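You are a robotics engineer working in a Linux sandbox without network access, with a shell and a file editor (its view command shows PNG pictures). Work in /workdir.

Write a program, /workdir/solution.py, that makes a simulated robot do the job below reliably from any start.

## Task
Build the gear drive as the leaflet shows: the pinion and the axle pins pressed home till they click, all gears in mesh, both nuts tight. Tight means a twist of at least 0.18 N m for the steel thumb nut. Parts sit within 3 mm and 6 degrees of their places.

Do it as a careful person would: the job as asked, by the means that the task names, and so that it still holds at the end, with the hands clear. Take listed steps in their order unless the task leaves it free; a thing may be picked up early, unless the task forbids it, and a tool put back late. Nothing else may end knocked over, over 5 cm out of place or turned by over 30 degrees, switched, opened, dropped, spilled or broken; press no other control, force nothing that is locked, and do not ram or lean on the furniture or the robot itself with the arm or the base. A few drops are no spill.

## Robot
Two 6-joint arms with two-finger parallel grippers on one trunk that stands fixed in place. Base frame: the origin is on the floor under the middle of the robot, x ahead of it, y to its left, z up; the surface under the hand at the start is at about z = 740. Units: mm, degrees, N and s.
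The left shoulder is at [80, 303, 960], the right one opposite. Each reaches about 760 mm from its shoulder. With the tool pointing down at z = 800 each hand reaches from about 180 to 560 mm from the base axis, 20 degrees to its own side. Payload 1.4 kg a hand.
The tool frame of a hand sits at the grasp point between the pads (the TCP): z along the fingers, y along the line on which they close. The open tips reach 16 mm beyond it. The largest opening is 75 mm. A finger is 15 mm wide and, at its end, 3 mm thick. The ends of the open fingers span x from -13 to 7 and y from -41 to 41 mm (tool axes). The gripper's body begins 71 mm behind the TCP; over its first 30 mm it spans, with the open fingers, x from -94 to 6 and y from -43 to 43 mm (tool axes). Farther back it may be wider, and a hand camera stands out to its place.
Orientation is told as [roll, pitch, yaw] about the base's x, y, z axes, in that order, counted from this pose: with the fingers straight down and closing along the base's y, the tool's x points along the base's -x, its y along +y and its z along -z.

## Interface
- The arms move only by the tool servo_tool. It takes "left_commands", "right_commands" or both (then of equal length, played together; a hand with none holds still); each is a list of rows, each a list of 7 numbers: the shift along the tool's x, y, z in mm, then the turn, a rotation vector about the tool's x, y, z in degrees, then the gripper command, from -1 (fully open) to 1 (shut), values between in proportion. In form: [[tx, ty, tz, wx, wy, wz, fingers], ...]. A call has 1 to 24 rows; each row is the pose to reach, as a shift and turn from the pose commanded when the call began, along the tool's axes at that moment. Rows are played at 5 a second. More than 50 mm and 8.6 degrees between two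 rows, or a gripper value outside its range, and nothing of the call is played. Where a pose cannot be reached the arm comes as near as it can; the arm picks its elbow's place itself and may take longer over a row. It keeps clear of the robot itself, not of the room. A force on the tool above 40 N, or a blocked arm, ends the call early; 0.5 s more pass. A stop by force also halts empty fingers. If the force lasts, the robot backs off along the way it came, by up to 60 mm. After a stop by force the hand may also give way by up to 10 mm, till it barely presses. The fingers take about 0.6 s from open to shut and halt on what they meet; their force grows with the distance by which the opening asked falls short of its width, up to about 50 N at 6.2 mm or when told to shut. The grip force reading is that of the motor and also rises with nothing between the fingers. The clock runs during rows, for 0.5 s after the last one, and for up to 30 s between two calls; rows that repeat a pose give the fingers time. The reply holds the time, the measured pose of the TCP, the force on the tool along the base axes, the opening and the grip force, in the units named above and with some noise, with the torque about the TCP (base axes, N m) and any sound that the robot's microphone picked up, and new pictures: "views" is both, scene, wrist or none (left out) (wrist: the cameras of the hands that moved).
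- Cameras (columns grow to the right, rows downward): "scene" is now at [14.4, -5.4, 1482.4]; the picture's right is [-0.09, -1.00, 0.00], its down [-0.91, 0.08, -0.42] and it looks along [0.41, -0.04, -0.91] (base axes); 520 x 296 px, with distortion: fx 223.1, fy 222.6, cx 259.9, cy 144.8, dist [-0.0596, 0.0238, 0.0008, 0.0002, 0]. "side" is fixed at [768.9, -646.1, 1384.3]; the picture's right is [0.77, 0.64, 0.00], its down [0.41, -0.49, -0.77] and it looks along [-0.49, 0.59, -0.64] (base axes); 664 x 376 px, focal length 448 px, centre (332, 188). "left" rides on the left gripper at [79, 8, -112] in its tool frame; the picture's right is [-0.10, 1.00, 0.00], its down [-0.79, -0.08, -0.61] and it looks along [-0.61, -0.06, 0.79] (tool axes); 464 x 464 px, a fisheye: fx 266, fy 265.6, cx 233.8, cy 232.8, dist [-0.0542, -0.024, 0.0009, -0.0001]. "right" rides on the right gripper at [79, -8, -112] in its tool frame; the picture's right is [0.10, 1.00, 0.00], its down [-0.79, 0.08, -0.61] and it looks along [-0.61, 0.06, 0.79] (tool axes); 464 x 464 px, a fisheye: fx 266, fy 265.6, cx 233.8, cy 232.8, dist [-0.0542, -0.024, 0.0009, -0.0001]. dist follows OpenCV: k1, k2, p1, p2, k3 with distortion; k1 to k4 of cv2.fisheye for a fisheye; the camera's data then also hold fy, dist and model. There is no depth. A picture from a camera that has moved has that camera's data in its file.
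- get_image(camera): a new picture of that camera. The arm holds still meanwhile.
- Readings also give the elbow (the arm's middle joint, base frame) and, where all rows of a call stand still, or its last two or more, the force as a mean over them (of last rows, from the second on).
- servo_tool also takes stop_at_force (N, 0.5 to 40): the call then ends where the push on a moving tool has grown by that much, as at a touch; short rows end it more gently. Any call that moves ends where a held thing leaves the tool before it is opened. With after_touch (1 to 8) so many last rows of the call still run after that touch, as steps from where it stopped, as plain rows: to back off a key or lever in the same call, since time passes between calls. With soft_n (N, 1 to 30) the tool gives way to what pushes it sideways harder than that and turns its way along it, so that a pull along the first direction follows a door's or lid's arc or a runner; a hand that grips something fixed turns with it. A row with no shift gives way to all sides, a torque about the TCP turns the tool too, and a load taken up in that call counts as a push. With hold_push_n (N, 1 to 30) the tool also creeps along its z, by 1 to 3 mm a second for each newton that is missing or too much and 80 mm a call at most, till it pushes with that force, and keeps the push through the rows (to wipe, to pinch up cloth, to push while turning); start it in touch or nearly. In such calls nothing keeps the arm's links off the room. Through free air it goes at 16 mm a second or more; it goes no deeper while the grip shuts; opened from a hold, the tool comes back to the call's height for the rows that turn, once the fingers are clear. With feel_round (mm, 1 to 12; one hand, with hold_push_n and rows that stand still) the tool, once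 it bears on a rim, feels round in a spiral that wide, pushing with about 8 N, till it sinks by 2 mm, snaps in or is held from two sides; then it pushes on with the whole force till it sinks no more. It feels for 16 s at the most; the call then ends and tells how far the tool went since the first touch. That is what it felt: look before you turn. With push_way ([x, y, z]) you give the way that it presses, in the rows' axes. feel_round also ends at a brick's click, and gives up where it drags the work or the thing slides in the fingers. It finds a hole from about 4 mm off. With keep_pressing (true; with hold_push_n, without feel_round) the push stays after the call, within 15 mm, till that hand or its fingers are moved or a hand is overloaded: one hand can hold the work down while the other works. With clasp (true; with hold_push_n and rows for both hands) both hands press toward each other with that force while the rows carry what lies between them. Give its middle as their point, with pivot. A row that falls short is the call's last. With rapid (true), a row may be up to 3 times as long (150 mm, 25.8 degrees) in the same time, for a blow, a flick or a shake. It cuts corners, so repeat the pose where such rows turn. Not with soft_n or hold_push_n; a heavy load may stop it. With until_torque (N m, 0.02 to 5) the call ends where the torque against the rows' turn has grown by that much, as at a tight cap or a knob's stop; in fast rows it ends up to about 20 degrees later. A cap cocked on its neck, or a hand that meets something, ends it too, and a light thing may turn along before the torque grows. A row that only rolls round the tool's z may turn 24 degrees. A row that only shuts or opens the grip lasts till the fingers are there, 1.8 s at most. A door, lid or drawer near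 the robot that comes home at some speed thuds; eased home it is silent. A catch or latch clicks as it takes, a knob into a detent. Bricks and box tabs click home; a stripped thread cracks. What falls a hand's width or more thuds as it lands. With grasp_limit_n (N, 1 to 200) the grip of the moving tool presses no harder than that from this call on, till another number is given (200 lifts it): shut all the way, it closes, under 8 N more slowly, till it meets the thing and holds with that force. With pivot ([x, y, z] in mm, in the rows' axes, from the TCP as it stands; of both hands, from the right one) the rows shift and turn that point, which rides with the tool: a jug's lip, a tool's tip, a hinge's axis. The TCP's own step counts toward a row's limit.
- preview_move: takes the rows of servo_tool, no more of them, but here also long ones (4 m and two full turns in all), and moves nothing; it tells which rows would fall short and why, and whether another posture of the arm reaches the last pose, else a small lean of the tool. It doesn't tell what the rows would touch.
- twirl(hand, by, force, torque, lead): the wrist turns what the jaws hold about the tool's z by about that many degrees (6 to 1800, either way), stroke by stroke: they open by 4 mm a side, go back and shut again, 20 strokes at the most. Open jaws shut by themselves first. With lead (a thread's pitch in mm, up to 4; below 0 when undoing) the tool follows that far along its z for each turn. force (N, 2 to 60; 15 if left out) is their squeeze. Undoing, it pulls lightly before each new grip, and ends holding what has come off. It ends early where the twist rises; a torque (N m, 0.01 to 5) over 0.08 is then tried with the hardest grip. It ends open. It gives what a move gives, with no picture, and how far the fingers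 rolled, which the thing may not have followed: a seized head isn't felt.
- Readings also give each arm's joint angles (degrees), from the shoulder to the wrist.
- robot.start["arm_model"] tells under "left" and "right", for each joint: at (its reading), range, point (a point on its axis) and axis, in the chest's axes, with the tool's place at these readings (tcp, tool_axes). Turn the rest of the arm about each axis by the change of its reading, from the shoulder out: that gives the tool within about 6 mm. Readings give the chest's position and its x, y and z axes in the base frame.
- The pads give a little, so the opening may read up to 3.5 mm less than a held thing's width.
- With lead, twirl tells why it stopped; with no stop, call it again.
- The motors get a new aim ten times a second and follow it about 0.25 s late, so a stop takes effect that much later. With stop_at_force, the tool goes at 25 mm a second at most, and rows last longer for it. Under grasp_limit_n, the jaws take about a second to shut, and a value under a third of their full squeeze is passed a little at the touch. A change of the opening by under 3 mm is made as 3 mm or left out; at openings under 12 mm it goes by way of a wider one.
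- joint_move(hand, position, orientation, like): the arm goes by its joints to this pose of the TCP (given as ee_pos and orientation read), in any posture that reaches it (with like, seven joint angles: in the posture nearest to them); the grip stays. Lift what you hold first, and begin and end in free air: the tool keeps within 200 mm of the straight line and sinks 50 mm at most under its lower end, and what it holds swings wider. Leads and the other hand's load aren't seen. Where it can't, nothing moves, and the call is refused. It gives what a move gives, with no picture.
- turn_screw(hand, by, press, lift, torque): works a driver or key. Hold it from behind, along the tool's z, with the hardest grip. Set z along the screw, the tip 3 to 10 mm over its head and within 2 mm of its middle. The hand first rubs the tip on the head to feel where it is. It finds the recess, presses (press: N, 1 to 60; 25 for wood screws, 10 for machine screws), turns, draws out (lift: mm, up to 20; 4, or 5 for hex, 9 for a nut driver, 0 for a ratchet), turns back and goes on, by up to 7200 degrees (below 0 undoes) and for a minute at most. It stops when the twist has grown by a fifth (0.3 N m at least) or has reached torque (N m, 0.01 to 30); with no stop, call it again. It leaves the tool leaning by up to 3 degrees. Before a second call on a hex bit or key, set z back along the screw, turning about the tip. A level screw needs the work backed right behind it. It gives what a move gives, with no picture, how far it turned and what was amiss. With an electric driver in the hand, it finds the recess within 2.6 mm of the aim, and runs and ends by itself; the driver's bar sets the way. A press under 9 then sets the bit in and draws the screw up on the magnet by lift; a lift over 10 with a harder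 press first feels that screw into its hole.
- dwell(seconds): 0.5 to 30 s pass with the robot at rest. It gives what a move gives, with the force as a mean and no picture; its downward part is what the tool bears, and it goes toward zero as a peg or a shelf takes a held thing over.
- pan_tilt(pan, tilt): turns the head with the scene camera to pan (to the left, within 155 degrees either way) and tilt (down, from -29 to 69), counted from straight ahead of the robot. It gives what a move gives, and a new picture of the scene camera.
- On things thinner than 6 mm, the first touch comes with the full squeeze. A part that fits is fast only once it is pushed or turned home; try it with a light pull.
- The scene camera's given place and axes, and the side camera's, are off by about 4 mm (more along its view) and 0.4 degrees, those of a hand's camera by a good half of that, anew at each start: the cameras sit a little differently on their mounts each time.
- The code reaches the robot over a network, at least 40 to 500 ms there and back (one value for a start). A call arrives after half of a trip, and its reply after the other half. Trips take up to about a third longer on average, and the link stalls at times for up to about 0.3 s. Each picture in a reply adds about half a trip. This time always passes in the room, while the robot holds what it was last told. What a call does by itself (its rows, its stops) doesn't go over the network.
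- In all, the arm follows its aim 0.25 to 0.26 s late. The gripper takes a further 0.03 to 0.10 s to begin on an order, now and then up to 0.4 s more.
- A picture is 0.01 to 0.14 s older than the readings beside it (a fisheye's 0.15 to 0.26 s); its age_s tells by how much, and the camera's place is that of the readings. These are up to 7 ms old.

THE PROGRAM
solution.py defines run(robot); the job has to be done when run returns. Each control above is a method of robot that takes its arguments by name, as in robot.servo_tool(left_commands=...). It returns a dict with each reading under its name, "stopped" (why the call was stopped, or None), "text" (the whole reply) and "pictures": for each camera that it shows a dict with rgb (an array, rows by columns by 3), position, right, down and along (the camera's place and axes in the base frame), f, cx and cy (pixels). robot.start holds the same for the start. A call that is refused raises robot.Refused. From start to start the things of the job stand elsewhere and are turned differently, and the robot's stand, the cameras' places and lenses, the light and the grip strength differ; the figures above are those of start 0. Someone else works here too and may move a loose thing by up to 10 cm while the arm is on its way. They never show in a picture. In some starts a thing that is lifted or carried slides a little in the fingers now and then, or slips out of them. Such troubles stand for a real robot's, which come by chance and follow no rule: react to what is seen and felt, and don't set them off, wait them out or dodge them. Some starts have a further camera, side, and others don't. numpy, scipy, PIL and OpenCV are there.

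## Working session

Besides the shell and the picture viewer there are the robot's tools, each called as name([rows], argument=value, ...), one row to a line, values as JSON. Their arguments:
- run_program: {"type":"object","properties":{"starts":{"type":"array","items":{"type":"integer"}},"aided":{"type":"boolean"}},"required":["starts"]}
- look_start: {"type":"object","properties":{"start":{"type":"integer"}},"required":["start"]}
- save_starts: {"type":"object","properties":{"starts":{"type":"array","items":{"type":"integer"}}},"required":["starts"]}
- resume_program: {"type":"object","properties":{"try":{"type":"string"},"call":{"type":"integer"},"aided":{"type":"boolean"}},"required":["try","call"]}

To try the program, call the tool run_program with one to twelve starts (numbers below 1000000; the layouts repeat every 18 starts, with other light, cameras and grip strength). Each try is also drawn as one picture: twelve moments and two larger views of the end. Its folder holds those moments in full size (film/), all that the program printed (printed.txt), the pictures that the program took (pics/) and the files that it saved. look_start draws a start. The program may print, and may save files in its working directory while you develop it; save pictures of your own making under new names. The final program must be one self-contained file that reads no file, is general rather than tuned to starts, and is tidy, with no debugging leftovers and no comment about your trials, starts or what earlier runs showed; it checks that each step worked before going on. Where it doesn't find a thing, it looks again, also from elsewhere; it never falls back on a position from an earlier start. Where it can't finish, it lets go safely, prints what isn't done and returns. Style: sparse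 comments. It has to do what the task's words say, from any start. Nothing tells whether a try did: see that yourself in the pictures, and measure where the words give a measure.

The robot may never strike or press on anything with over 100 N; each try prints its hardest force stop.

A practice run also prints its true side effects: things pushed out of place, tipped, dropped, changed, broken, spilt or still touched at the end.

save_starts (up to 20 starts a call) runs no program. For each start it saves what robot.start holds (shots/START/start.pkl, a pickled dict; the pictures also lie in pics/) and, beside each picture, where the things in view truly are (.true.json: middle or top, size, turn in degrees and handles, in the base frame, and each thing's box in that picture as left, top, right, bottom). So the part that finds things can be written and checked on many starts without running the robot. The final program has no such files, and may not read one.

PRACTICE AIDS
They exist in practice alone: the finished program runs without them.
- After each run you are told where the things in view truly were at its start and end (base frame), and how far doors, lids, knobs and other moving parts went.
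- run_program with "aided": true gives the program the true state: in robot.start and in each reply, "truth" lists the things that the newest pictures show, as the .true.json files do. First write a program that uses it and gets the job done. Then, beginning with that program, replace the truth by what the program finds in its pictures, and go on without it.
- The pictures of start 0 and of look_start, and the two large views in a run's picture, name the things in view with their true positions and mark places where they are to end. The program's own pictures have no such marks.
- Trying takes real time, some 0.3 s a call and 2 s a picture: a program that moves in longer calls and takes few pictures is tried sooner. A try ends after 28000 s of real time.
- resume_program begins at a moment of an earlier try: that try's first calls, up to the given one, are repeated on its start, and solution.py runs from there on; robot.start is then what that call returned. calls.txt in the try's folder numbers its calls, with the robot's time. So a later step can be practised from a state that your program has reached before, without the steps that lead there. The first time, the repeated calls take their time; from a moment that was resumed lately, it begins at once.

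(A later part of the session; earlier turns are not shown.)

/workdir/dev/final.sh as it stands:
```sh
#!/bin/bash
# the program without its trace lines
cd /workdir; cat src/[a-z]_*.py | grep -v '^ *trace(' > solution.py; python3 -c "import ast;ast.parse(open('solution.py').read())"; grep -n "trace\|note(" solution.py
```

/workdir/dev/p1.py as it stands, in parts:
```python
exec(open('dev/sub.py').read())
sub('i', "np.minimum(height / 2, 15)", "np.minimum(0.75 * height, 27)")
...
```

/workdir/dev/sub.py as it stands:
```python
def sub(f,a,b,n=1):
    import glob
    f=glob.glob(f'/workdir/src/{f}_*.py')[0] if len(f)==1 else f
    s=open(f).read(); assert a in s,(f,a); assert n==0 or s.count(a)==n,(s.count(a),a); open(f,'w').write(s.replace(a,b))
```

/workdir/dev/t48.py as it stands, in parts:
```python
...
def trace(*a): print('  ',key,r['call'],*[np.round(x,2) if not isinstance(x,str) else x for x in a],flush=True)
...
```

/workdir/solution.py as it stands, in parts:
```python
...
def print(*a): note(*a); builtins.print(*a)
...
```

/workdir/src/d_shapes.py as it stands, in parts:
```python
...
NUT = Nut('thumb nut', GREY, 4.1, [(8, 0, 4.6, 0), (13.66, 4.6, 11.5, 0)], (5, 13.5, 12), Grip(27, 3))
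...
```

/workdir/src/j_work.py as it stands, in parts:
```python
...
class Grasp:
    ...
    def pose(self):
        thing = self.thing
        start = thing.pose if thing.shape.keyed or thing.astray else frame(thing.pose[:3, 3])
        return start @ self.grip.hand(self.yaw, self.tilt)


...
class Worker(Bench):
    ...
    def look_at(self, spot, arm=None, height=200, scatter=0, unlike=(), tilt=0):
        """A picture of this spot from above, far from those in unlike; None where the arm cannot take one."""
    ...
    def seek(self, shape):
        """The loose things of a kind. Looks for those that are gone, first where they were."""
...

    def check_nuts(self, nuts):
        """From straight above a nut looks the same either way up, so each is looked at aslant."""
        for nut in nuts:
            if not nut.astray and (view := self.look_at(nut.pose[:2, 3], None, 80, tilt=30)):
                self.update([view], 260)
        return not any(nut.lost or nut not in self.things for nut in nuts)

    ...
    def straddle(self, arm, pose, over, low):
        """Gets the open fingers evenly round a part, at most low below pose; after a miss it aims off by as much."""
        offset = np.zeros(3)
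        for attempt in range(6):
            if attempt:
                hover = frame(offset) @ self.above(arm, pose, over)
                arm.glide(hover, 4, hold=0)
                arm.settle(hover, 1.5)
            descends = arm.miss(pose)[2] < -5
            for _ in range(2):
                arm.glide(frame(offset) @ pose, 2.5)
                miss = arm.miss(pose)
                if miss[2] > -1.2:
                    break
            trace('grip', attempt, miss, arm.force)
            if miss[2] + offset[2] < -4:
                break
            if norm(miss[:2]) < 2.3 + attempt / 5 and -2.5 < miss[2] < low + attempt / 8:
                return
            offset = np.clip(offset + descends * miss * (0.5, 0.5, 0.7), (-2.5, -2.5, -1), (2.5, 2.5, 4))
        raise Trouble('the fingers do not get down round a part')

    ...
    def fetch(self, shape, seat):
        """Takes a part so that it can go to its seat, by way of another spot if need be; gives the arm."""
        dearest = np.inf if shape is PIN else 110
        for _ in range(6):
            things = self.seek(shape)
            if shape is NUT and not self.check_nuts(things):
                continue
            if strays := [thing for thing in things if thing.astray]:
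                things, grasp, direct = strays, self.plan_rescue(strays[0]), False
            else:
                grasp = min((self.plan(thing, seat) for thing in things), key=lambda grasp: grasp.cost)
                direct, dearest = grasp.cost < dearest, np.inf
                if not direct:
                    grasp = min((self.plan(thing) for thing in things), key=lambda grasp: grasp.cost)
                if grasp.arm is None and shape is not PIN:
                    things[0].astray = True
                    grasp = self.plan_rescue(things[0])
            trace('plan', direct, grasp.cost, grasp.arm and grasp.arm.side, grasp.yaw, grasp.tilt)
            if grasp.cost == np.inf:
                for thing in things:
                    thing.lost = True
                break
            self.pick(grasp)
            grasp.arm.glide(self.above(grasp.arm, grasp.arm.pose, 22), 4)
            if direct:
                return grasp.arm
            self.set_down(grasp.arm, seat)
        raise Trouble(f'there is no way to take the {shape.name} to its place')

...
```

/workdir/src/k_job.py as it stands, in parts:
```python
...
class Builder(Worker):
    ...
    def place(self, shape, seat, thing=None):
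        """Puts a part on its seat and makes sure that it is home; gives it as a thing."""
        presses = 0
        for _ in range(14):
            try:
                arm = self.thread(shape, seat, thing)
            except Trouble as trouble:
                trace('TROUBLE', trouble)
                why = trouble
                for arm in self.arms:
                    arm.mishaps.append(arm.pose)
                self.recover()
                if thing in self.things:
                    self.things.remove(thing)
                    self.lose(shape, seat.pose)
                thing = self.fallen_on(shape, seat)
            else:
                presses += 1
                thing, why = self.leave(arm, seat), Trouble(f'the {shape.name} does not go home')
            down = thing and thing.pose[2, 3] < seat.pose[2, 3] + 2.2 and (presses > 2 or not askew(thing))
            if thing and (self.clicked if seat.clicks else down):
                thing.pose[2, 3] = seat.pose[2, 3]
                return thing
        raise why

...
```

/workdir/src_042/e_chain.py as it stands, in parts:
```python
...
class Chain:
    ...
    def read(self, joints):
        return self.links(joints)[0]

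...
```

View /workdir/v/a.png

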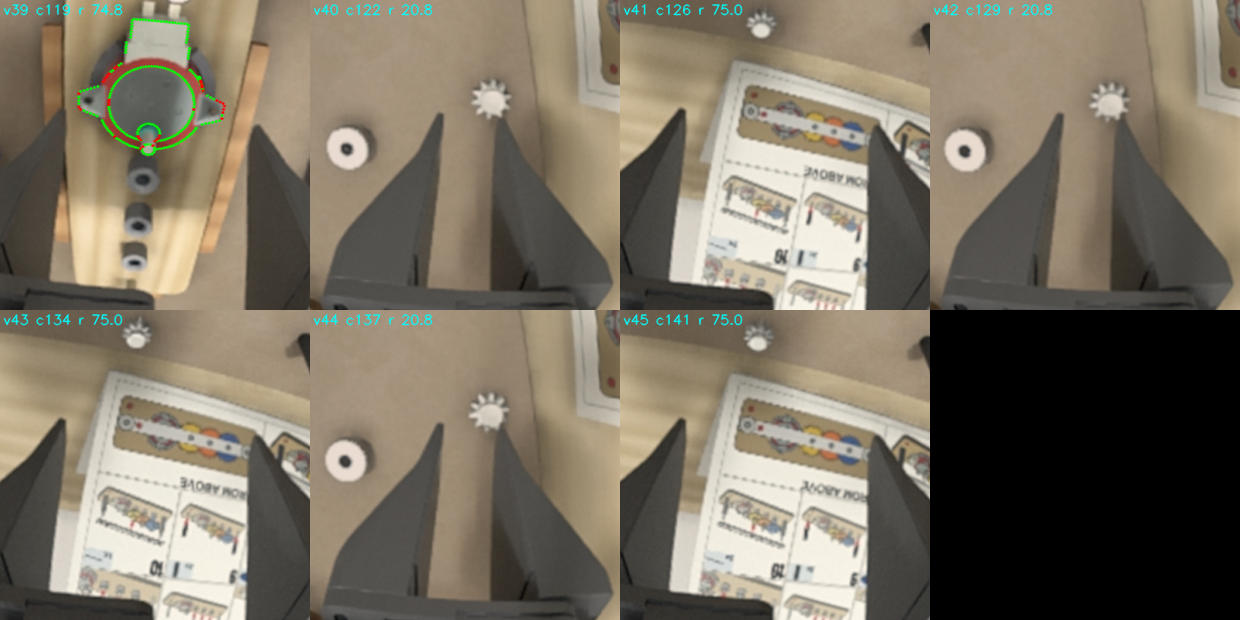

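```bash
cd /workdir && python3 - <<'E'
exec(open('dev/sub.py').read())
sub('j', "    def check_nuts(self, nuts):", "    def check_nuts(self, nuts, scatter):")
sub('j', "self.look_at(nut.pose[:2, 3], None, 80, tilt=30)", "self.look_at(nut.pose[:2, 3], None, 80, scatter, tilt=30)")
sub('j', """        for _ in range(6):
            things = self.seek(shape)
            if shape is NUT and not self.check_nuts(things):""", """        for attempt in range(6):
            things = self.seek(shape)
            if shape is NUT and not self.check_nuts(things, 15 * attempt):""")
sub('k', """            except Trouble as trouble:
                trace('TROUBLE', trouble)
                if attempt == 4:""", """            except Trouble:
                trace('TROUBLE', traceback.format_exc().splitlines()[-1])
                if attempt == 4:""")
E
cat src/a_geometry.py; sed -n '1,/^def probe/p' src/c_view.py
```

```text
"""Builds the gear drive of the leaflet.

All places are in the frame of the base plate: x along it toward the red dot,
y away from the robot, z up from the mat. Lengths are in mm, joints in degrees.
"""
from contextlib import suppress
from copy import copy
from dataclasses import dataclass, replace
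from functools import cache, cached_property, partial
from itertools import product

import cv2
import numpy as np
from scipy.optimize import differential_evolution
from scipy.spatial.transform import Rotation

UP = np.array([0.0, 0.0, 1.0])
FINGERS_DOWN = np.diag([-1.0, 1.0, -1.0, 1.0])
PAD = np.array([0.0, 0.0, 9.0])
PLINTH = np.array([(-80, -410, 786), (162, 410, 857.0)])


class Trouble(Exception):
    """A step did not work."""


# ---------------------------------------------------------------- geometry

def frame(at=(0, 0, 0), turn=(0, 0, 0)):
    """Poses from places and rotation vectors in degrees, one or many."""
    at, turn = np.broadcast_arrays(np.array(at, float), np.array(turn, float))
    pose = np.tile(np.eye(4), at.shape[:-1] + (1, 1))
    turns = Rotation.from_rotvec(np.radians(turn).reshape(-1, 3)).as_matrix()
    pose[..., :3, :3] = turns.reshape(at.shape + (3,))
    pose[..., :3, 3] = at
    return pose


def twist(six):
    six = np.asarray(six, float)
    return frame(six[..., :3], six[..., 3:6])


def untwist(pose):
    turn = Rotation.from_matrix(pose[..., :3, :3].reshape(-1, 3, 3)).as_rotvec(degrees=True)
    return np.concatenate([pose[..., :3, 3], turn.reshape(pose.shape[:-2] + (3,))], -1)


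def spin(degrees):
    return frame(turn=np.multiply.outer(degrees, UP))


def inverse(pose):
    return np.linalg.inv(pose)


def moved(pose, points):
    points = np.asarray(points, float)
    if pose.ndim == 2:
        return points @ pose[:3, :3].T + pose[:3, 3]
    return points @ pose[..., :3, :3].swapaxes(-1, -2) + pose[..., None, :3, 3]


def norm(vectors):
    return np.linalg.norm(vectors, axis=-1)


def unit(vectors):
    vectors = np.asarray(vectors, float)
    return vectors / (norm(vectors)[..., None] + 1e-12)


def radial(degrees):
    angle = np.radians(degrees)
    return np.stack([np.cos(angle), np.sin(angle), 0 * angle], -1)


def heading(pose):
    return np.degrees(np.arctan2(pose[..., 1, 0], pose[..., 0, 0]))


def lean(pose):
    return np.degrees(np.arccos(np.clip(pose[..., 2, 2], -1, 1)))


def wrapped(degrees, period=360):
    return (degrees + period / 2) % period - period / 2


def hand_pose(at, yaw, tilt):
    """The hand with its camera behind it, looking toward yaw, and its fingers swung ahead by tilt."""
    return frame(at) @ spin(yaw) @ frame(turn=np.multiply.outer(tilt, (0, -1, 0))) @ FINGERS_DOWN


def hand_yaw(pose):
    return np.degrees(np.arctan2(-pose[..., 0, 1], pose[..., 1, 1]))


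def raised(pose, height):
    return frame(np.multiply.outer(height, UP)) @ pose


def grid(*axes):
    return np.stack(np.meshgrid(*axes, indexing='ij'), -1).reshape(-1, len(axes)).astype(float)


def blocked(points, eye, cylinders):
    """Which points are hidden from the eye by upright cylinders (x, y, radius, foot, top)."""
    if not len(cylinders):
        return np.zeros(len(points), bool)
    x, y, radius, foot, top = np.asarray(cylinders, float).T
    ray = eye - points
    rise = np.where(abs(ray[:, 2:]) < 1e-6, 1e-6, ray[:, 2:])
    a, b = (foot + 0.1 - points[:, 2:]) / rise, (top - 0.1 - points[:, 2:]) / rise
    enter, leave = np.maximum(np.minimum(a, b), 0), np.minimum(np.maximum(a, b), 1)
    off, way = points[:, None, :2] - np.c_[x, y], ray[:, None, :2]
    nearest = np.clip(-(off * way).sum(2) / ((way * way).sum(2) + 1e-9), enter, leave)
    return ((leave > enter) & (norm(off + nearest[..., None] * way) < radius - 0.1)).any(1)


def behind_plinth(points, eye):
    """Which points of the robot's frame are hidden from the eye by the slab that carries the arms."""
    ends = (PLINTH[:, None] + (7, 0, 0) - eye) / (points - eye + 1e-9)
    enter, leave = ends.min(0).max(-1), ends.max(0).min(-1)
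    return (enter < leave) & (enter < 1) & (leave > 0)


# ---------------------------------------------------------------- pictures

MAT_COLOUR = np.array([140, 121, 98], np.float32)


def finger_thickness(depth):
    return np.interp(depth, (0, 27, 60, 76), (2.9, 7.9, 22.1, 31))


def finger_back(depth):
    return np.interp(depth, (0, 36, 47, 58, 66), (-7.2, -36.4, -47, -64, -92))


def finger_edges(opening):
    rows = []
    for s in (-1, 1):
        front = [(6.5, s * (opening / 2 + finger_thickness(d)), 16 - d) for d in (3, 27, 55)]
        back = [(-7.2 - 0.81 * d, s * (opening / 2 + 0.06 + 0.034 * d), 16 - d) for d in (4, 55)]
        rows += [line(a, b, (0, s, 0), DARK) for a, b in zip(front, front[1:])]
        rows += [line(*back, (0, -s, 0), DARK, 3),
                 line((4, s * opening / 2, 16), (-5, s * opening / 2, 16), (0, -s, 0), DARK, 1.2),
                 line((6.5, s * (opening / 2 + 1), 16), (6.5, s * (opening / 2 + 2), 16), UP, DARK, 0.3)]
    return np.vstack(rows)


def in_gripper(points, opening, margin):
    x, y, z = np.moveaxis(points, -1, 0)
    depth = np.clip(16 - z, 0, 60)
    side = abs(y) - opening / 2
    finger = ((z < 16 + margin) & (x < 7 + margin) & (x > finger_back(depth) - margin)
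              & (side > -margin) & (side < finger_thickness(depth) + margin))
    return finger | ((z < -58) & (x < 10) & (abs(y) < 60))


def sample(image, pixels):
    flat = pixels.reshape(-1, 2).astype(np.float32)
    padded = np.pad(flat, ((0, 1024 - len(flat) % 1024), (0, 0))).reshape(-1, 1024, 2)
    values = cv2.remap(image, padded, None, cv2.INTER_LINEAR, borderMode=cv2.BORDER_REPLICATE)
    return values.reshape(-1, *image.shape[2:])[:len(flat)].reshape(pixels.shape[:-1] + image.shape[2:])


class View:
    """A picture with its lens, its pose and what the hand hides in it."""

    def __init__(self, picture):
        self.rgb = picture['rgb'].astype(np.float32)
        self.size = np.array(self.rgb.shape[1::-1])
        self.focal = np.array([picture['f'], picture.get('fy', picture['f'])])
        self.centre = np.array([picture['cx'], picture['cy']])
        self.fisheye = picture.get('model') == 'fisheye'
        self.dist = np.array(picture.get('dist', np.zeros(5)), float)
        axes = np.array([picture['right'], picture['down'], picture['along']], float).T
        self.pose = frame(picture['position'], Rotation.from_matrix(axes).as_rotvec(degrees=True))
        self.on_robot = self.pose
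        self.mount = None
        self.opening = 75.0
        self.held = []
        self.blurs = {}

    @cached_property
    def clear(self):
        """A picture that is 1 wherever the hand hides nothing, for a fisheye."""
        bent = (grid(*(np.arange(1.5, size, 4) for size in self.size)) - self.centre) / self.focal
        angles = np.linspace(0, 1.2, 60)
        radii = (self.pixels(radial(90 - np.degrees(angles))[:, [0, 2, 1]]) - self.centre)[:, 0] / self.focal[0]
        angles = np.interp(norm(bent), radii, angles)[:, None]
        seen = self.shows(300 * np.hstack([np.sin(angles) * unit(bent), np.cos(angles)]), 3)
        return cv2.resize(cv2.erode(np.float32(seen).reshape(self.size // 4).T, None), tuple(self.size))

    def pixels(self, points):
        """Pixels of points given in the camera's frame."""
        x, y, z = np.moveaxis(points, -1, 0)
        k = self.dist
        if self.fisheye:
            r = np.hypot(x, y) + 1e-9
            angle = np.minimum(np.arctan2(r, z), 1.3)
            s = angle * angle
            scale = angle * (1 + s * (k[0] + s * (k[1] + s * (k[2] + s * k[3])))) / r
            return np.stack([x * scale, y * scale], -1) * self.focal + self.centre
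        x, y = x / np.maximum(z, 1e-3), y / np.maximum(z, 1e-3)
        s = np.minimum(x * x + y * y, 4)
        scale = 1 + s * (k[0] + s * (k[1] + s * k[4]))
        bent = [x * scale + 2 * k[2] * x * y + k[3] * (s + 2 * x * x),
                y * scale + 2 * k[3] * x * y + k[2] * (s + 2 * y * y)]
        return np.stack(bent, -1) * self.focal + self.centre

    def shows(self, points, margin=1.5):
        """Which points of the camera's frame are in the picture and not behind the robot."""
        pixels = self.pixels(points)
        seen = ((pixels > 4) & (pixels < self.size - 5)).all(-1) & (points[..., 2] > 0)
        if self.fisheye:
            seen &= norm(pixels - self.centre) < 0.92 * self.focal[0]
        if self.mount is None:
            return seen
        near = points[seen]
        steps = np.minimum(np.arange(50, 190, 2.5), norm(near)[:, None] - 2)
        rays = moved(self.mount, unit(near)[:, None] * steps[..., None])
        free = ~in_gripper(rays, self.opening, margin).any(1)
        free &= ~behind_plinth(moved(self.on_robot, near), self.on_robot[:3, 3])
        for pose, cylinders in self.held:
            to_part = inverse(pose) @ self.mount
            free &= ~blocked(moved(to_part, near), to_part[:3, 3], cylinders)
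        seen[seen] = free
        return seen

    def blurred(self, sigma):
        if sigma not in self.blurs:
            self.blurs[sigma] = cv2.GaussianBlur(self.rgb, (0, 0), sigma)
        return self.blurs[sigma]

    def likeness(self, tint):
        """How well each pixel has this tint; a third number lets dark pixels count as well."""
        logs = np.log((self.blurred(0.7) + 8) / (MAT_COLOUR + 8))
        tints = logs[..., ::2] - logs[..., 1:2]
        tints /= np.maximum(1, 2 * norm(tints))[..., None]
        like = np.exp(-4 * (norm(tints - tint[:2]) / norm(tint[:2])) ** 2)
        if len(tint) > 2:
            like = np.maximum(0.7 * like * (logs[..., 1] < 0.2), np.clip((tint[2] - logs[..., 1]) / 0.4, 0, 1))
        return np.float32(like)

    def balance(self, mat_points):
        """Scales the colours so that the mat looks the same in every picture."""
        points = moved(inverse(self.pose), mat_points)
        colours = sample(self.blurred(1.0), self.pixels(points[self.shows(points, 5)])) + 1
        if len(colours) >= 20:
            green = colours[:, 1:2]
            self.rgb = self.rgb * (MAT_COLOUR / np.median(colours / green, 0) / np.median(green)).astype(np.float32)
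            self.blurs = {}


def probe(view, pixels, normals, steps, reach, span):
```

```bash
cd /workdir && cat src/e_chain.py; dev/final.sh; python3 - <<'E'
import ast,re,collections
s=open('/workdir/solution.py').read(); t=ast.parse(s)
names=collections.Counter(re.findall(r'[A-Za-z_]\w*',s))
defs=[n.name for n in ast.walk(t) if isinstance(n,(ast.FunctionDef,ast.ClassDef))]+[x.id for n in t.body if isinstance(n,ast.Assign) for y in n.targets for x in ast.walk(y) if isinstance(x,ast.Name)]+[a.asname or a.name for n in t.body if isinstance(n,(ast.Import,ast.ImportFrom)) for a in n.names]
print('unused',[d for d in defs if names[d]<2])
for f in ast.walk(t):
    if isinstance(f,ast.FunctionDef):
        st={x.id for x in ast.walk(f) if isinstance(x,ast.Name) and isinstance(x.ctx,ast.Store)}|{h.name for h in ast.walk(f) if isinstance(h,ast.ExceptHandler) and h.name}|{a.arg for a in f.args.args}
        ld={x.id for x in ast.walk(f) if isinstance(x,ast.Name) and isinstance(x.ctx,ast.Load)}
        if st-ld-{'_','self'}: print(f.name,st-ld-{'_','self'})
print(len(s.splitlines()),[l for l in s.splitlines() if '#' in l])
E
```

```text
# ---------------------------------------------------------------- kinematics

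# Spread of what the motors do not know: the plate's pose, each joint's offset and
# its sag under load, the hand's seat, and each joint's play.
ERRORS = np.array([9, 9, 9, 0.8, 0.8, 1] + [0.8, 0.8, 0.8, 2.5, 2.5, 2.5] + [0.01, 0.05, 0.15, 0.3, 0.3, 0.01]
                  + [1.2, 1.2, 2, 0.3, 0.3, 0.01] + [0.07] * 6)
SAG = slice(12, 18)
PLAY = slice(24, 30)
LINK_WEIGHTS = np.array([0, 12, 9, 4.5, 4, 5]) / 1000


class Chain:
    """The six joints of an arm, and what has been learnt of their errors."""

    def __init__(self, model, chest):
        self.turning = [i for i, (low, high) in enumerate(model['range']) if high > low]
        self.zero, self.limits, points, axes = (np.array(model[key], float)[self.turning]
                                                for key in ('at', 'range', 'point', 'axis'))
        self.points, self.axes = points + chest, unit(axes)
        hand_turn = Rotation.from_matrix(np.array(model['tool_axes']).T).as_rotvec(degrees=True)
        self.hand = frame(np.array(model['tcp']) + chest, hand_turn)
        self.screws = np.zeros((6, 4, 4))
        self.screws[:, :3, :3] = np.cross(self.axes[:, None], np.eye(3)).swapaxes(1, 2)
        self.screws[:, :3, 3] = np.cross(self.points, self.axes)
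        self.squares = self.screws @ self.screws
        self.stand = self.base = np.eye(4)
        self.errors = np.zeros(len(ERRORS))
        self.errors[SAG] = 0, 0.06, 0, 0.5, 0.4, 0
        self.cov = np.diag(ERRORS ** 2)
        self.last_seen = self.zero

    def links(self, joints):
        """The hand's pose as the motors read it, with each joint's point and axis."""
        angles = np.radians(joints - self.zero)[..., None, None]
        poses = np.eye(4) + np.sin(angles) * self.screws + (1 - np.cos(angles)) * self.squares
        for i in range(1, 6):
            poses[..., i, :, :] = poses[..., i - 1, :, :] @ poses[..., i, :, :]
        turns = poses[..., :3, :3]
        return (poses[..., 5, :, :] @ self.hand,
                (turns @ self.points[..., None])[..., 0] + poses[..., :3, 3],
                (turns @ self.axes[..., None])[..., 0])

    def read(self, joints):
        return self.links(joints)[0]

    def loads(self, joints):
        """The torque of the arm's own weight about each joint, in N m."""
        hand, points, axes = self.links(joints)
        middles = (points + np.concatenate([points[..., 1:, :], hand[..., None, :3, 3]], -2)) / 2
        beyond = np.triu(np.ones((6, 6))) * LINK_WEIGHTS
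        moments = beyond @ middles - beyond.sum(1)[:, None] * points
        return (np.cross(UP, moments) * axes).sum(-1)

    def pose(self, joints, errors=None):
        """The hand's true pose over the plate."""
        errors = self.errors if errors is None else errors
        true = joints + errors[..., 6:12] + errors[..., SAG] * self.loads(joints) + errors[..., PLAY]
        return twist(errors[..., :6]) @ self.stand @ self.read(true) @ twist(errors[..., 18:24])

    def jacobian(self, joints, true=True):
        """Shift (mm) and turn (degrees) of the hand for a degree of each joint."""
        hand, points, axes = self.links(joints)
        shifts = np.radians(np.cross(axes, hand[..., None, :3, 3] - points))
        turn = self.stand[:3, :3] if true else np.eye(3)
        return np.concatenate([shifts @ turn.T, axes @ turn.T], -1).swapaxes(-1, -2)

    def solve(self, goal, joints, true=True):
        """Joints that bring the hand to goal, and whether they do."""
        batch, goal = goal.shape[:-2], goal.reshape(-1, 4, 4)
        joints = np.broadcast_to(joints, batch + (6,)).reshape(-1, 6).astype(float)
        weights = np.array([1, 1, 1, 4, 4, 4.0])
        low, high = self.limits.T
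        misses, going = np.full(len(goal), np.inf), np.arange(len(goal))
        for turn in range(25):
            if not len(going):
                break
            pose = self.pose(joints[going]) if true else self.read(joints[going])
            miss = untwist(goal[going] @ inverse(pose))
            miss[:, :3] = goal[going, :3, 3] - pose[:, :3, 3]
            miss *= weights
            gaining = (norm(miss) > 0.02) & ((norm(miss) < 0.9 * misses[going]) | (turn < 5))
            misses[going] = norm(miss)
            going, miss = going[gaining], miss[gaining]
            slopes = self.jacobian(joints[going], true) * weights[:, None]
            across = slopes.swapaxes(-1, -2)
            step = np.linalg.solve(across @ slopes + 0.01 * np.eye(6), across @ miss[..., None])[..., 0]
            step *= np.minimum(1, 20 / (abs(step).max(-1, keepdims=True) + 1e-9))
            joints[going] = np.clip(joints[going] + step, np.maximum(low, [-180, -180, 15, -180, -180, -180]), high)
        return joints.reshape(batch + (6,)), misses.reshape(batch) < 0.2

    def reach(self, goal):
        """Like solve from any posture, and with room left in every joint."""
        local = inverse(self.stand) @ goal
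        way = local[..., :2, 3] - self.points[0, :2]
        azimuth = np.degrees(np.arctan2(way[..., 1], way[..., 0]))
        roll = wrapped(azimuth - hand_yaw(local))
        mirror = self.axes[0, 2]
        seed = np.stack(np.broadcast_arrays(mirror * azimuth, 30, 95, 30, 90, mirror * np.clip(roll, -110, 110)), -1)
        joints, solved = self.solve(goal, seed)
        return joints, solved & self.roomy(joints)

    def roomy(self, joints):
        low, high = self.limits.T
        return ((joints > low + 6) & (joints < high - 6)).all(-1) & (abs(joints[..., 2] - 93) < 60)

    def loosen(self, joints):
        """Forgets the play of the joints that have moved since the last look; the plate may have shifted, too."""
        kept = np.ones(len(ERRORS))
        kept[PLAY] = 0.95 * np.exp(-abs(joints - self.last_seen) / 15)
        self.errors = self.errors * kept
        self.cov = self.cov * np.outer(kept, kept) + np.diag((1 - kept ** 2) * ERRORS ** 2)
        self.cov[[0, 1, 5], [0, 1, 5]] += np.array([0.15, 0.15, 0.04]) ** 2
        self.last_seen = joints

    def doubt(self, joints, mount):
        """How the errors move the camera, and the covariance of its pose."""
        nudges = np.vstack([np.zeros(len(ERRORS)), 1e-3 * np.eye(len(ERRORS))])
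        cameras = self.pose(joints, self.errors + nudges) @ mount
        slopes = untwist(inverse(cameras[0]) @ cameras[1:]).T / 1e-3
        return slopes, slopes @ self.cov @ slopes.T + np.diag([0.1] * 3 + [0.03] * 3) ** 2

    def learn(self, joints, mount, shift, cov):
        """Takes in where a picture shows the camera to be."""
        slopes, before = self.doubt(joints, mount)
        gain = self.cov @ slopes.T @ np.linalg.inv(before)
        self.errors = self.errors + gain @ shift
        self.cov = self.cov - gain @ (before - cov) @ gain.T
1388:        vague = np.trace(cov[:3, :3]) > 30
unused []
edges {'eye'}
edges {'eye'}
2330 ['# ---------------------------------------------------------------- geometry', '# ---------------------------------------------------------------- edge models', '# An edge point is a row of 12: place, tangent, outward way, and the colour step', '# from outside to inside (zero where any step will do).', '# ---------------------------------------------------------------- pictures', '# ---------------------------------------------------------------- the things', '# Log of red and of blue over green, less that of the mat.', '# ---------------------------------------------------------------- kinematics', "# Spread of what the motors do not know: the plate's pose, each joint's offset and", "# its sag under load, the hand's seat, and each joint's play.", '# ---------------------------------------------------------------- moving an arm', '# ---------------------------------------------------------------- keeping clear', '# ---------------------------------------------------------------- finding things', '# ---------------------------------------------------------------- the workplace', '# ----------------------------------------------------------------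 handling parts', '# ---------------------------------------------------------------- the job']
```

```bash
cd /workdir && wc -l solution.py && md5sum solution.py && grep -c 'trace(' solution.py; python3 -c "import ast;ast.parse(open('solution.py').read());print('ok')"; cat dev/final.sh; head -40 solution.py; ls
```

```text
2330 solution.py
a7246cb40d1c899236785e861c3cf8ba  solution.py
1
ok
#!/bin/bash
# the program without its trace lines
cd /workdir; cat src/[a-z]_*.py | grep -v '^ *trace(' > solution.py; python3 -c "import ast;ast.parse(open('solution.py').read())"; grep -n "trace\|note(" solution.py
"""Builds the gear drive of the leaflet.

All places are in the frame of the base plate: x along it toward the red dot,
y away from the robot, z up from the mat. Lengths are in mm, joints in degrees.
"""
from contextlib import suppress
from copy import copy
from dataclasses import dataclass, replace
from functools import cache, cached_property, partial
from itertools import product

import cv2
import numpy as np
from scipy.optimize import differential_evolution
from scipy.spatial.transform import Rotation

UP = np.array([0.0, 0.0, 1.0])
FINGERS_DOWN = np.diag([-1.0, 1.0, -1.0, 1.0])
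PAD = np.array([0.0, 0.0, 9.0])
PLINTH = np.array([(-80, -410, 786), (162, 410, 857.0)])


class Trouble(Exception):
    """A step did not work."""


# ---------------------------------------------------------------- geometry

def frame(at=(0, 0, 0), turn=(0, 0, 0)):
    """Poses from places and rotation vectors in degrees, one or many."""
    at, turn = np.broadcast_arrays(np.array(at, float), np.array(turn, float))
    pose = np.tile(np.eye(4), at.shape[:-1] + (1, 1))
    turns = Rotation.from_rotvec(np.radians(turn).reshape(-1, 3)).as_matrix()
    pose[..., :3, :3] = turns.reshape(at.shape + (3,))
    pose[..., :3, 3] = at
    return pose


def twist(six):
    six = np.asarray(six, float)
dev
pics
runs
shots
solution.py
src
src_037
src_042
start0
v
```

```bash
cd /workdir && grep -n 'trace' solution.py; grep -n 'open(\|np.load\|pickle\|imread\|truth' solution.py
```

```text
1388:        vague = np.trace(cov[:3, :3]) > 30
```

run_program(starts=[116,117,118,119,120,121,122,123])

```text
start 116: the program ran to its end; ended at 1945 s after 862 calls; force stops 0; side effects: none; picture: runs/044_start116/film.png
truly, at the start (base frame, mm): red gear motor middle [606.0, -114.0, 767.0], turned -56.0 degrees; yellow spacer middle [585.0, 249.0, 755.0], turned -116.0 degrees; yellow gear middle [658.0, 170.0, 765.0], turned -100.0 degrees; orange spacer middle [327.0, 319.0, 759.0], turned 62.0 degrees; orange gear middle [418.0, 366.0, 761.0], turned 48.0 degrees; blue spacer middle [674.0, 293.0, 763.0], turned 167.0 degrees; blue gear middle [617.0, 434.0, 757.0], turned -86.0 degrees; black sleeve middle [338.0, 198.0, 779.0], turned 0.0 degrees; black sleeve middle [414.0, 211.0, 779.0], turned 24.0 degrees; bridge bar middle [370.0, 90.0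, 764.0], turned -90.0 degrees; white pinion middle [597.0, -192.0, 758.0], turned 152.0 degrees; axle pin middle [490.0, -110.0, 783.0], turned -90.0 degrees; axle pin middle [490.0, -160.0, 783.0], turned -90.0 degrees; axle pin middle [490.0, -210.0, 783.0], turned -90.0 degrees; steel thumb nut middle [469.0, -286.0, 755.0], turned 84.0 degrees; steel thumb nut middle [396.0, -242.0, 755.0], turned 97.0 degrees
truly, at the end (base frame, mm): red gear motor middle [490.0, 28.0, 779.0], turned -90.0 degrees; yellow spacer middle [490.0, 91.0, 781.0], turned -85.0 degrees; yellow gear middle [491.0, 91.0, 803.0], turned -74.0 degrees; orange spacer middle [490.0, 127.0, 785.0], turned 112.0 degrees; orange gear middle [490.0, 127.0, 807.0], turned 98.0 degrees; blue spacer middle [490.0, 164.0, 789.0], turned 165.0 degrees; blue gear middle [490.0, 163.0, 811.0], turned -163.0 degrees; black sleeve middle [490.0, -24.0, 790.0], turned -55.0 degrees; black sleeve middle [490.0, 203.0, 790.0], turned -176.0 degrees; bridge bar middle [490.0, 89.0, 823.0], turned -90.0 degrees; white pinion middle [490.0, 53.0, 796.0], turned 50.0 degrees; axle pin middle [490.0, 127.0, 795.0], turned -45.0 degrees; axle pin middle [490.0, 163.0, 795.0], turned -45.0 degrees; axle pin middle [490.0, 90.0, 795.0], turned -35.0 degrees; steel thumb nut middle [490.0, -24.0, 833.0], turned 49.0 degrees; steel thumb nut middle [490.0, 204.0, 833.0], turned 143.0 degrees

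start 117: the program ran to its end; ended at 2048 s after 814 calls; force stops 0; side effects: none; picture: runs/044_start117/film.png
truly, at the start (base frame, mm): red gear motor middle [270.0, -174.0, 767.0], turned -21.0 degrees; yellow spacer middle [523.0, 192.0, 755.0], turned 40.0 degrees; yellow gear middle [522.0, 107.0, 765.0], turned 69.0 degrees; orange spacer middle [312.0, 51.0, 759.0], turned -32.0 degrees; orange gear middle [361.0, 253.0, 761.0], turned -101.0 degrees; blue spacer middle [352.0, 391.0, 763.0], turned -141.0 degrees; blue gear middle [420.0, 392.0, 757.0], turned -125.0 degrees; black sleeve middle [506.0, 302.0, 779.0], turned 95.0 degrees; black sleeve middle [418.0, 291.0, 779.0], turned -66.0 degrees; bridge bar middle [270.0, 40.0, 764.0], turned -90.0 degrees; white pinion middle [528.0, -284.0, 758.0], turned -111.0 degrees; axle pin middle [390.0, -160.0, 783.0], turned -90.0 degrees; axle pin middle [390.0, -210.0, 783.0], turned -90.0 degrees; axle pin middle [390.0, -260.0, 783.0], turned -90.0 degrees; steel thumb nut middle [334.0, -258.0, 755.0], turned -60.0 degrees; steel thumb nut middle [475.0, -13.0, 755.0], turned -152.0 degrees
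truly, at the end (base frame, mm): red gear motor middle [389.0, -21.0, 779.0], turned -96.0 degrees; yellow spacer middle [390.0, 41.0, 781.0], turned -1.0 degrees; yellow gear middle [390.0, 41.0, 803.0], turned -17.0 degrees; orange spacer middle [390.0, 77.0, 785.0], turned 13.0 degrees; orange gear middle [390.0, 77.0, 807.0], turned -74.0 degrees; blue spacer middle [390.0, 114.0, 789.0], turned 145.0 degrees; blue gear middle [390.0, 113.0, 811.0], turned 151.0 degrees; black sleeve middle [391.0, 154.0, 790.0], turned 120.0 degrees; black sleeve middle [389.0, -74.0, 790.0], turned -4.0 degrees; bridge bar middle [390.0, 39.0, 823.0], turned -91.0 degrees; white pinion middle [391.0, 4.0, 796.0], turned -57.0 degrees; axle pin middle [390.0, 41.0, 795.0], turned -155.0 degrees; axle pin middle [390.0, 77.0, 795.0], turned 165.0 degrees; axle pin middle [390.0, 114.0, 795.0], turned -1.0 degrees; steel thumb nut middle [389.0, -74.0, 832.0], turned -73.0 degrees; steel thumb nut middle [391.0, 154.0, 832.0], turned -162.0 degrees

start 118: the program ran to its end; ended at 2010 s after 824 calls; force stops 0; side effects: none; picture: runs/044_start118/film.png
truly, at the start (base frame, mm): red gear motor middle [552.0, -468.0, 767.0], turned -97.0 degrees; yellow spacer middle [409.0, 90.0, 755.0], turned -33.0 degrees; yellow gear middle [490.0, 222.0, 765.0], turned -175.0 degrees; orange spacer middle [407.0, 313.0, 759.0], turned -105.0 degrees; orange gear middle [685.0, 201.0, 761.0], turned -73.0 degrees; blue spacer middle [324.0, 8.0, 763.0], turned -4.0 degrees; blue gear middle [665.0, -89.0, 757.0], turned -142.0 degrees; black sleeve middle [639.0, 35.0, 779.0], turned -166.0 degrees; black sleeve middle [443.0, 313.0, 779.0], turned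 12.0 degrees; bridge bar middle [370.0, -60.0, 764.0], turned -90.0 degrees; white pinion middle [604.0, -194.0, 758.0], turned 118.0 degrees; axle pin middle [490.0, -260.0, 783.0], turned -90.0 degrees; axle pin middle [490.0, -310.0, 783.0], turned -90.0 degrees; axle pin middle [490.0, -360.0, 783.0], turned -90.0 degrees; steel thumb nut middle [368.0, -284.0, 755.0], turned -112.0 degrees; steel thumb nut middle [592.0, -392.0, 755.0], turned 157.0 degrees
truly, at the end (base frame, mm): red gear motor middle [489.0, -121.0, 779.0], turned -90.0 degrees; yellow gear middle [490.0, -60.0, 803.0], turned -146.0 degrees; orange spacer middle [490.0, -23.0, 785.0], turned -112.0 degrees; orange gear middle [490.0, -23.0, 807.0], turned -56.0 degrees; blue spacer middle [490.0, 13.0, 789.0], turned -4.0 degrees; blue gear middle [490.0, 13.0, 811.0], turned -90.0 degrees; black sleeve middle [489.0, -174.0, 790.0], turned 180.0 degrees; black sleeve middle [491.0, 54.0, 790.0], turned 162.0 degrees; bridge bar middle [490.0, -60.0, 823.0], turned -90.0 degrees; white pinion middle [489.0, -96.0, 796.0], turned -18.0 degrees; axle pin middle [490.0, -60.0, 795.0], turned -146.0 degrees; axle pin middle [490.0, 13.0, 795.0], turned -20.0 degrees; axle pin middle [490.0, -23.0, 795.0], turned 134.0 degrees; steel thumb nut middle [491.0, 54.0, 833.0], turned -44.0 degrees; steel thumb nut middle [489.0, -174.0, 832.0], turned -22.0 degrees

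start 119: the program ran to its end; ended at 2372 s after 989 calls; force stops 0; side effects: none; picture: runs/044_start119/film.png
truly, at the start (base frame, mm): red gear motor middle [466.0, -348.0, 767.0], turned 2.0 degrees; yellow spacer middle [405.0, 176.0, 755.0], turned -24.0 degrees; yellow gear middle [389.0, 340.0, 765.0], turned 9.0 degrees; orange spacer middle [655.0, 334.0, 759.0], turned -30.0 degrees; orange gear middle [638.0, 171.0, 761.0], turned 112.0 degrees; blue spacer middle [510.0, 412.0, 763.0], turned -116.0 degrees; blue gear middle [532.0, 290.0, 757.0], turned -110.0 degrees; black sleeve middle [613.0, 381.0, 779.0], turned -93.0 degrees; black sleeve middle [468.0, 385.0, 779.0], turned 38.0 degrees; bridge bar middle [370.0, 40.0, 764.0], turned -90.0 degrees; white pinion middle [364.0, -131.0, 758.0], turned 3.0 degrees; axle pin middle [490.0, -160.0, 783.0], turned -90.0 degrees; axle pin middle [490.0, -210.0, 783.0], turned -90.0 degrees; axle pin middle [490.0, -260.0, 783.0], turned -90.0 degrees; steel thumb nut middle [393.0, -330.0, 755.0], turned -114.0 degrees; steel thumb nut middle [628.0, 4.0, 755.0], turned 41.0 degrees
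truly, at the end (base frame, mm): red gear motor middle [490.0, -22.0, 779.0], turned -89.0 degrees; yellow spacer middle [490.0, 40.0, 781.0], turned -126.0 degrees; yellow gear middle [490.0, 40.0, 803.0], turned 22.0 degrees; orange spacer middle [490.0, 76.0, 785.0], turned -46.0 degrees; orange gear middle [490.0, 77.0, 807.0], turned 130.0 degrees; blue spacer middle [491.0, 113.0, 789.0], turned 94.0 degrees; blue gear middle [491.0, 113.0, 811.0], turned -118.0 degrees; black sleeve middle [490.0, -74.0, 790.0], turned -148.0 degrees; black sleeve middle [491.0, 154.0, 790.0], turned 172.0 degrees; bridge bar middle [490.0, 40.0, 823.0], turned -91.0 degrees; white pinion middle [489.0, 4.0, 796.0], turned -62.0 degrees; axle pin middle [490.0, 77.0, 795.0], turned -30.0 degrees; axle pin middle [491.0, 113.0, 795.0], turned -104.0 degrees; axle pin middle [490.0, 40.0, 795.0], turned -115.0 degrees; steel thumb nut middle [491.0, 154.0, 832.0], turned -129.0 degrees; steel thumb nut middle [489.0, -74.0, 832.0], turned 169.0 degrees

start 120: the program ran to its end; ended at 3227 s after 1327 calls; force stops 0; side effects: none; picture: runs/044_start120/film.png
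truly, at the start (base frame, mm): red gear motor middle [620.0, -145.0, 767.0], turned 28.0 degrees; yellow spacer middle [645.0, 54.0, 755.0], turned -93.0 degrees; yellow gear middle [606.0, 143.0, 765.0], turned 23.0 degrees; orange spacer middle [404.0, -8.0, 759.0], turned 129.0 degrees; orange gear middle [441.0, 326.0, 761.0], turned 35.0 degrees; blue spacer middle [693.0, -21.0, 763.0], turned -37.0 degrees; blue gear middle [572.0, 308.0, 757.0], turned -21.0 degrees; black sleeve middle [517.0, 101.0, 779.0], turned -75.0 degrees; black sleeve middle [412.0, 40.0, 779.0], turned -109.0 degrees; bridge bar middle [370.0, -60.0, 764.0], turned -90.0 degrees; white pinion middle [337.0, -377.0, 758.0], turned -131.0 degrees; axle pin middle [490.0, -260.0, 783.0], turned -90.0 degrees; axle pin middle [490.0, -310.0, 783.0], turned -90.0 degrees; axle pin middle [490.0, -360.0, 783.0], turned -90.0 degrees; steel thumb nut middle [340.0, -254.0, 755.0], turned -122.0 degrees; steel thumb nut middle [459.0, -264.0, 755.0], turned -96.0 degrees
truly, at the end (base frame, mm): red gear motor middle [490.0, -121.0, 779.0], turned -88.0 degrees; yellow spacer middle [490.0, -59.0, 781.0], turned -49.0 degrees; yellow gear middle [606.0, 143.0, 765.0], turned 23.0 degrees; orange spacer middle [490.0, -23.0, 785.0], turned 151.0 degrees; orange gear middle [441.0, 326.0, 761.0], turned 35.0 degrees; blue spacer middle [718.0, -13.0, 746.0], turned -35.0 degrees; blue gear middle [572.0, 308.0, 757.0], turned -21.0 degrees; black sleeve middle [517.0, 101.0, 779.0], turned -75.0 degrees; black sleeve middle [412.0, 40.0, 779.0], turned -109.0 degrees; bridge bar middle [370.0, -60.0, 764.0], turned -90.0 degrees; white pinion middle [489.0, -96.0, 796.0], turned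 -106.0 degrees; axle pin middle [490.0, 14.0, 795.0], turned -135.0 degrees; axle pin middle [490.0, -23.0, 795.0], turned 120.0 degrees; axle pin middle [490.0, -59.0, 795.0], turned -105.0 degrees; steel thumb nut middle [340.0, -254.0, 755.0], turned -122.0 degrees; steel thumb nut middle [459.0, -264.0, 755.0], turned -96.0 degrees
Stopped: no blue spacer is to be seen. Not fitted: the blue spacer, the yellow gear, the orange gear, the blue gear, sleeve 1, sleeve 2, the bridge bar, thumb nut 1, thumb nut 2

start 121: the program ran to its end; ended at 1825 s after 807 calls; force stops 0; side effects: none; picture: runs/044_start121/film.png
truly, at the start (base frame, mm): red gear motor middle [331.0, -219.0, 767.0], turned 92.0 degrees; yellow spacer middle [359.0, 243.0, 755.0], turned -51.0 degrees; yellow gear middle [556.0, 115.0, 765.0], turned 10.0 degrees; orange spacer middle [330.0, 212.0, 759.0], turned 103.0 degrees; orange gear middle [567.0, 320.0, 761.0], turned 156.0 degrees; blue spacer middle [369.0, 9.0, 763.0], turned 72.0 degrees; blue gear middle [542.0, -28.0, 757.0], turned 28.0 degrees; black sleeve middle [622.0, 221.0, 779.0], turned -14.0 degrees; black sleeve middle [514.0, 210.0, 779.0], turned -15.0 degrees; bridge bar middle [320.0, -10.0, 764.0], turned -90.0 degrees; white pinion middle [359.0, -302.0, 758.0], turned -31.0 degrees; axle pin middle [440.0, -210.0, 783.0], turned -90.0 degrees; axle pin middle [440.0, -260.0, 783.0], turned -90.0 degrees; axle pin middle [440.0, -310.0, 783.0], turned -90.0 degrees; steel thumb nut middle [635.0, -253.0, 755.0], turned -92.0 degrees; steel thumb nut middle [569.0, -100.0, 755.0], turned 20.0 degrees
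truly, at the end (base frame, mm): red gear motor middle [440.0, -71.0, 779.0], turned -90.0 degrees; yellow gear middle [440.0, -10.0, 803.0], turned 54.0 degrees; orange spacer middle [440.0, 26.0, 785.0], turned -66.0 degrees; orange gear middle [440.0, 27.0, 807.0], turned 158.0 degrees; blue spacer middle [441.0, 63.0, 789.0], turned 76.0 degrees; blue gear middle [440.0, 63.0, 811.0], turned 76.0 degrees; black sleeve middle [439.0, -124.0, 790.0], turned -46.0 degrees; black sleeve middle [441.0, 103.0, 790.0], turned 6.0 degrees; bridge bar middle [440.0, -10.0, 823.0], turned -90.0 degrees; white pinion middle [440.0, -46.0, 796.0], turned 0.0 degrees; axle pin middle [440.0, 63.0, 795.0], turned 120.0 degrees; axle pin middle [440.0, 27.0, 795.0], turned 50.0 degrees; axle pin middle [440.0, -10.0, 795.0], turned -135.0 degrees; steel thumb nut middle [440.0, -124.0, 832.0], turned -104.0 degrees; steel thumb nut middle [441.0, 104.0, 832.0], turned 5.0 degrees

start 122: the program ran to its end; ended at 4755 s after 1715 calls; force stops 0; side effects: none; picture: runs/044_start122/film.png
truly, at the start (base frame, mm): red gear motor middle [578.0, -220.0, 767.0], turned 51.0 degrees; yellow spacer middle [495.0, 141.0, 755.0], turned -159.0 degrees; yellow gear middle [391.0, 294.0, 765.0], turned -53.0 degrees; orange spacer middle [529.0, 223.0, 759.0], turned -73.0 degrees; orange gear middle [576.0, -50.0, 761.0], turned 41.0 degrees; blue spacer middle [365.0, -3.0, 763.0], turned -111.0 degrees; blue gear middle [389.0, 186.0, 757.0], turned -6.0 degrees; black sleeve middle [551.0, 132.0, 779.0], turned -99.0 degrees; black sleeve middle [397.0, 101.0, 779.0], turned 9.0 degrees; bridge bar middle [320.0, -60.0, 764.0], turned -90.0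 degrees; white pinion middle [398.0, -262.0, 758.0], turned 144.0 degrees; axle pin middle [440.0, -260.0, 783.0], turned -90.0 degrees; axle pin middle [440.0, -310.0, 783.0], turned -90.0 degrees; axle pin middle [440.0, -360.0, 783.0], turned -90.0 degrees; steel thumb nut middle [627.0, -341.0, 755.0], turned -93.0 degrees; steel thumb nut middle [327.0, -380.0, 755.0], turned 19.0 degrees
truly, at the end (base frame, mm): red gear motor middle [440.0, -123.0, 779.0], turned -90.0 degrees; yellow spacer middle [495.0, 141.0, 755.0], turned -159.0 degrees; yellow gear middle [391.0, 294.0, 765.0], turned -53.0 degrees; orange spacer middle [529.0, 223.0, 759.0], turned -73.0 degrees; orange gear middle [576.0, -50.0, 761.0], turned 41.0 degrees; blue spacer middle [365.0, -3.0, 763.0], turned -111.0 degrees; blue gear middle [389.0, 186.0, 757.0], turned -6.0 degrees; black sleeve middle [551.0, 132.0, 779.0], turned -99.0 degrees; black sleeve middle [397.0, 101.0, 779.0], turned 9.0 degrees; bridge bar middle [320.0, -60.0, 764.0], turned -90.0 degrees; white pinion middle [440.0, -97.0, 796.0], turned 124.0 degrees; axle pin middle [441.0, -73.0, 765.0], turned -108.0 degrees; axle pin middle [440.0, -23.0, 795.0], turned -130.0 degrees; axle pin middle [440.0, -60.0, 795.0], turned -80.0 degrees; steel thumb nut middle [627.0, -341.0, 755.0], turned -93.0 degrees; steel thumb nut middle [327.0, -380.0, 755.0], turned 19.0 degrees
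Stopped: there is no way to take the axle pin to its place. Not fitted: axle pin 3, the yellow spacer, the orange spacer, the blue spacer, the yellow gear, the orange gear, the blue gear, sleeve 1, sleeve 2, the bridge bar, thumb nut 1, thumb nut 2

start 123: the program ran to its end; ended at 1939 s after 783 calls; force stops 0; side effects: none; picture: runs/044_start123/film.png
truly, at the start (base frame, mm): red gear motor middle [543.0, -270.0, 767.0], turned 80.0 degrees; yellow spacer middle [224.0, 173.0, 755.0], turned -6.0 degrees; yellow gear middle [517.0, 322.0, 765.0], turned 37.0 degrees; orange spacer middle [367.0, 231.0, 759.0], turned -14.0 degrees; orange gear middle [564.0, -14.0, 761.0], turned 154.0 degrees; blue spacer middle [254.0, 312.0, 763.0], turned 123.0 degrees; blue gear middle [533.0, 79.0, 757.0], turned 131.0 degrees; black sleeve middle [473.0, -63.0, 779.0], turned -162.0 degrees; black sleeve middle [399.0, 212.0, 779.0], turned 172.0 degrees; bridge bar middle [270.0, -10.0, 764.0], turned -90.0 degrees; white pinion middle [321.0, -177.0, 758.0], turned -168.0 degrees; axle pin middle [390.0, -210.0, 783.0], turned -90.0 degrees; axle pin middle [390.0, -260.0, 783.0], turned -90.0 degrees; axle pin middle [390.0, -310.0, 783.0], turned -90.0 degrees; steel thumb nut middle [318.0, 49.0, 755.0], turned -89.0 degrees; steel thumb nut middle [283.0, -368.0, 755.0], turned 143.0 degrees
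truly, at the end (base frame, mm): red gear motor middle [389.0, -72.0, 779.0], turned -91.0 degrees; yellow spacer middle [390.0, -10.0, 781.0], turned -109.0 degrees; yellow gear middle [390.0, -10.0, 803.0], turned 113.0 degrees; orange spacer middle [390.0, 26.0, 785.0], turned 153.0 degrees; orange gear middle [390.0, 26.0, 807.0], turned 110.0 degrees; blue spacer middle [390.0, 63.0, 789.0], turned 98.0 degrees; blue gear middle [390.0, 63.0, 811.0], turned -43.0 degrees; black sleeve middle [390.0, -125.0, 790.0], turned 93.0 degrees; black sleeve middle [390.0, 104.0, 790.0], turned -57.0 degrees; bridge bar middle [389.0, -10.0, 823.0], turned -90.0 degrees; white pinion middle [390.0, -46.0, 796.0], turned 101.0 degrees; axle pin middle [390.0, 27.0, 795.0], turned -96.0 degrees; axle pin middle [390.0, 63.0, 795.0], turned -57.0 degrees; axle pin middle [390.0, -10.0, 795.0], turned -45.0 degrees; steel thumb nut middle [389.0, -124.0, 832.0], turned -101.0 degrees; steel thumb nut middle [390.0, 104.0, 832.0], turned -5.0 degrees
```

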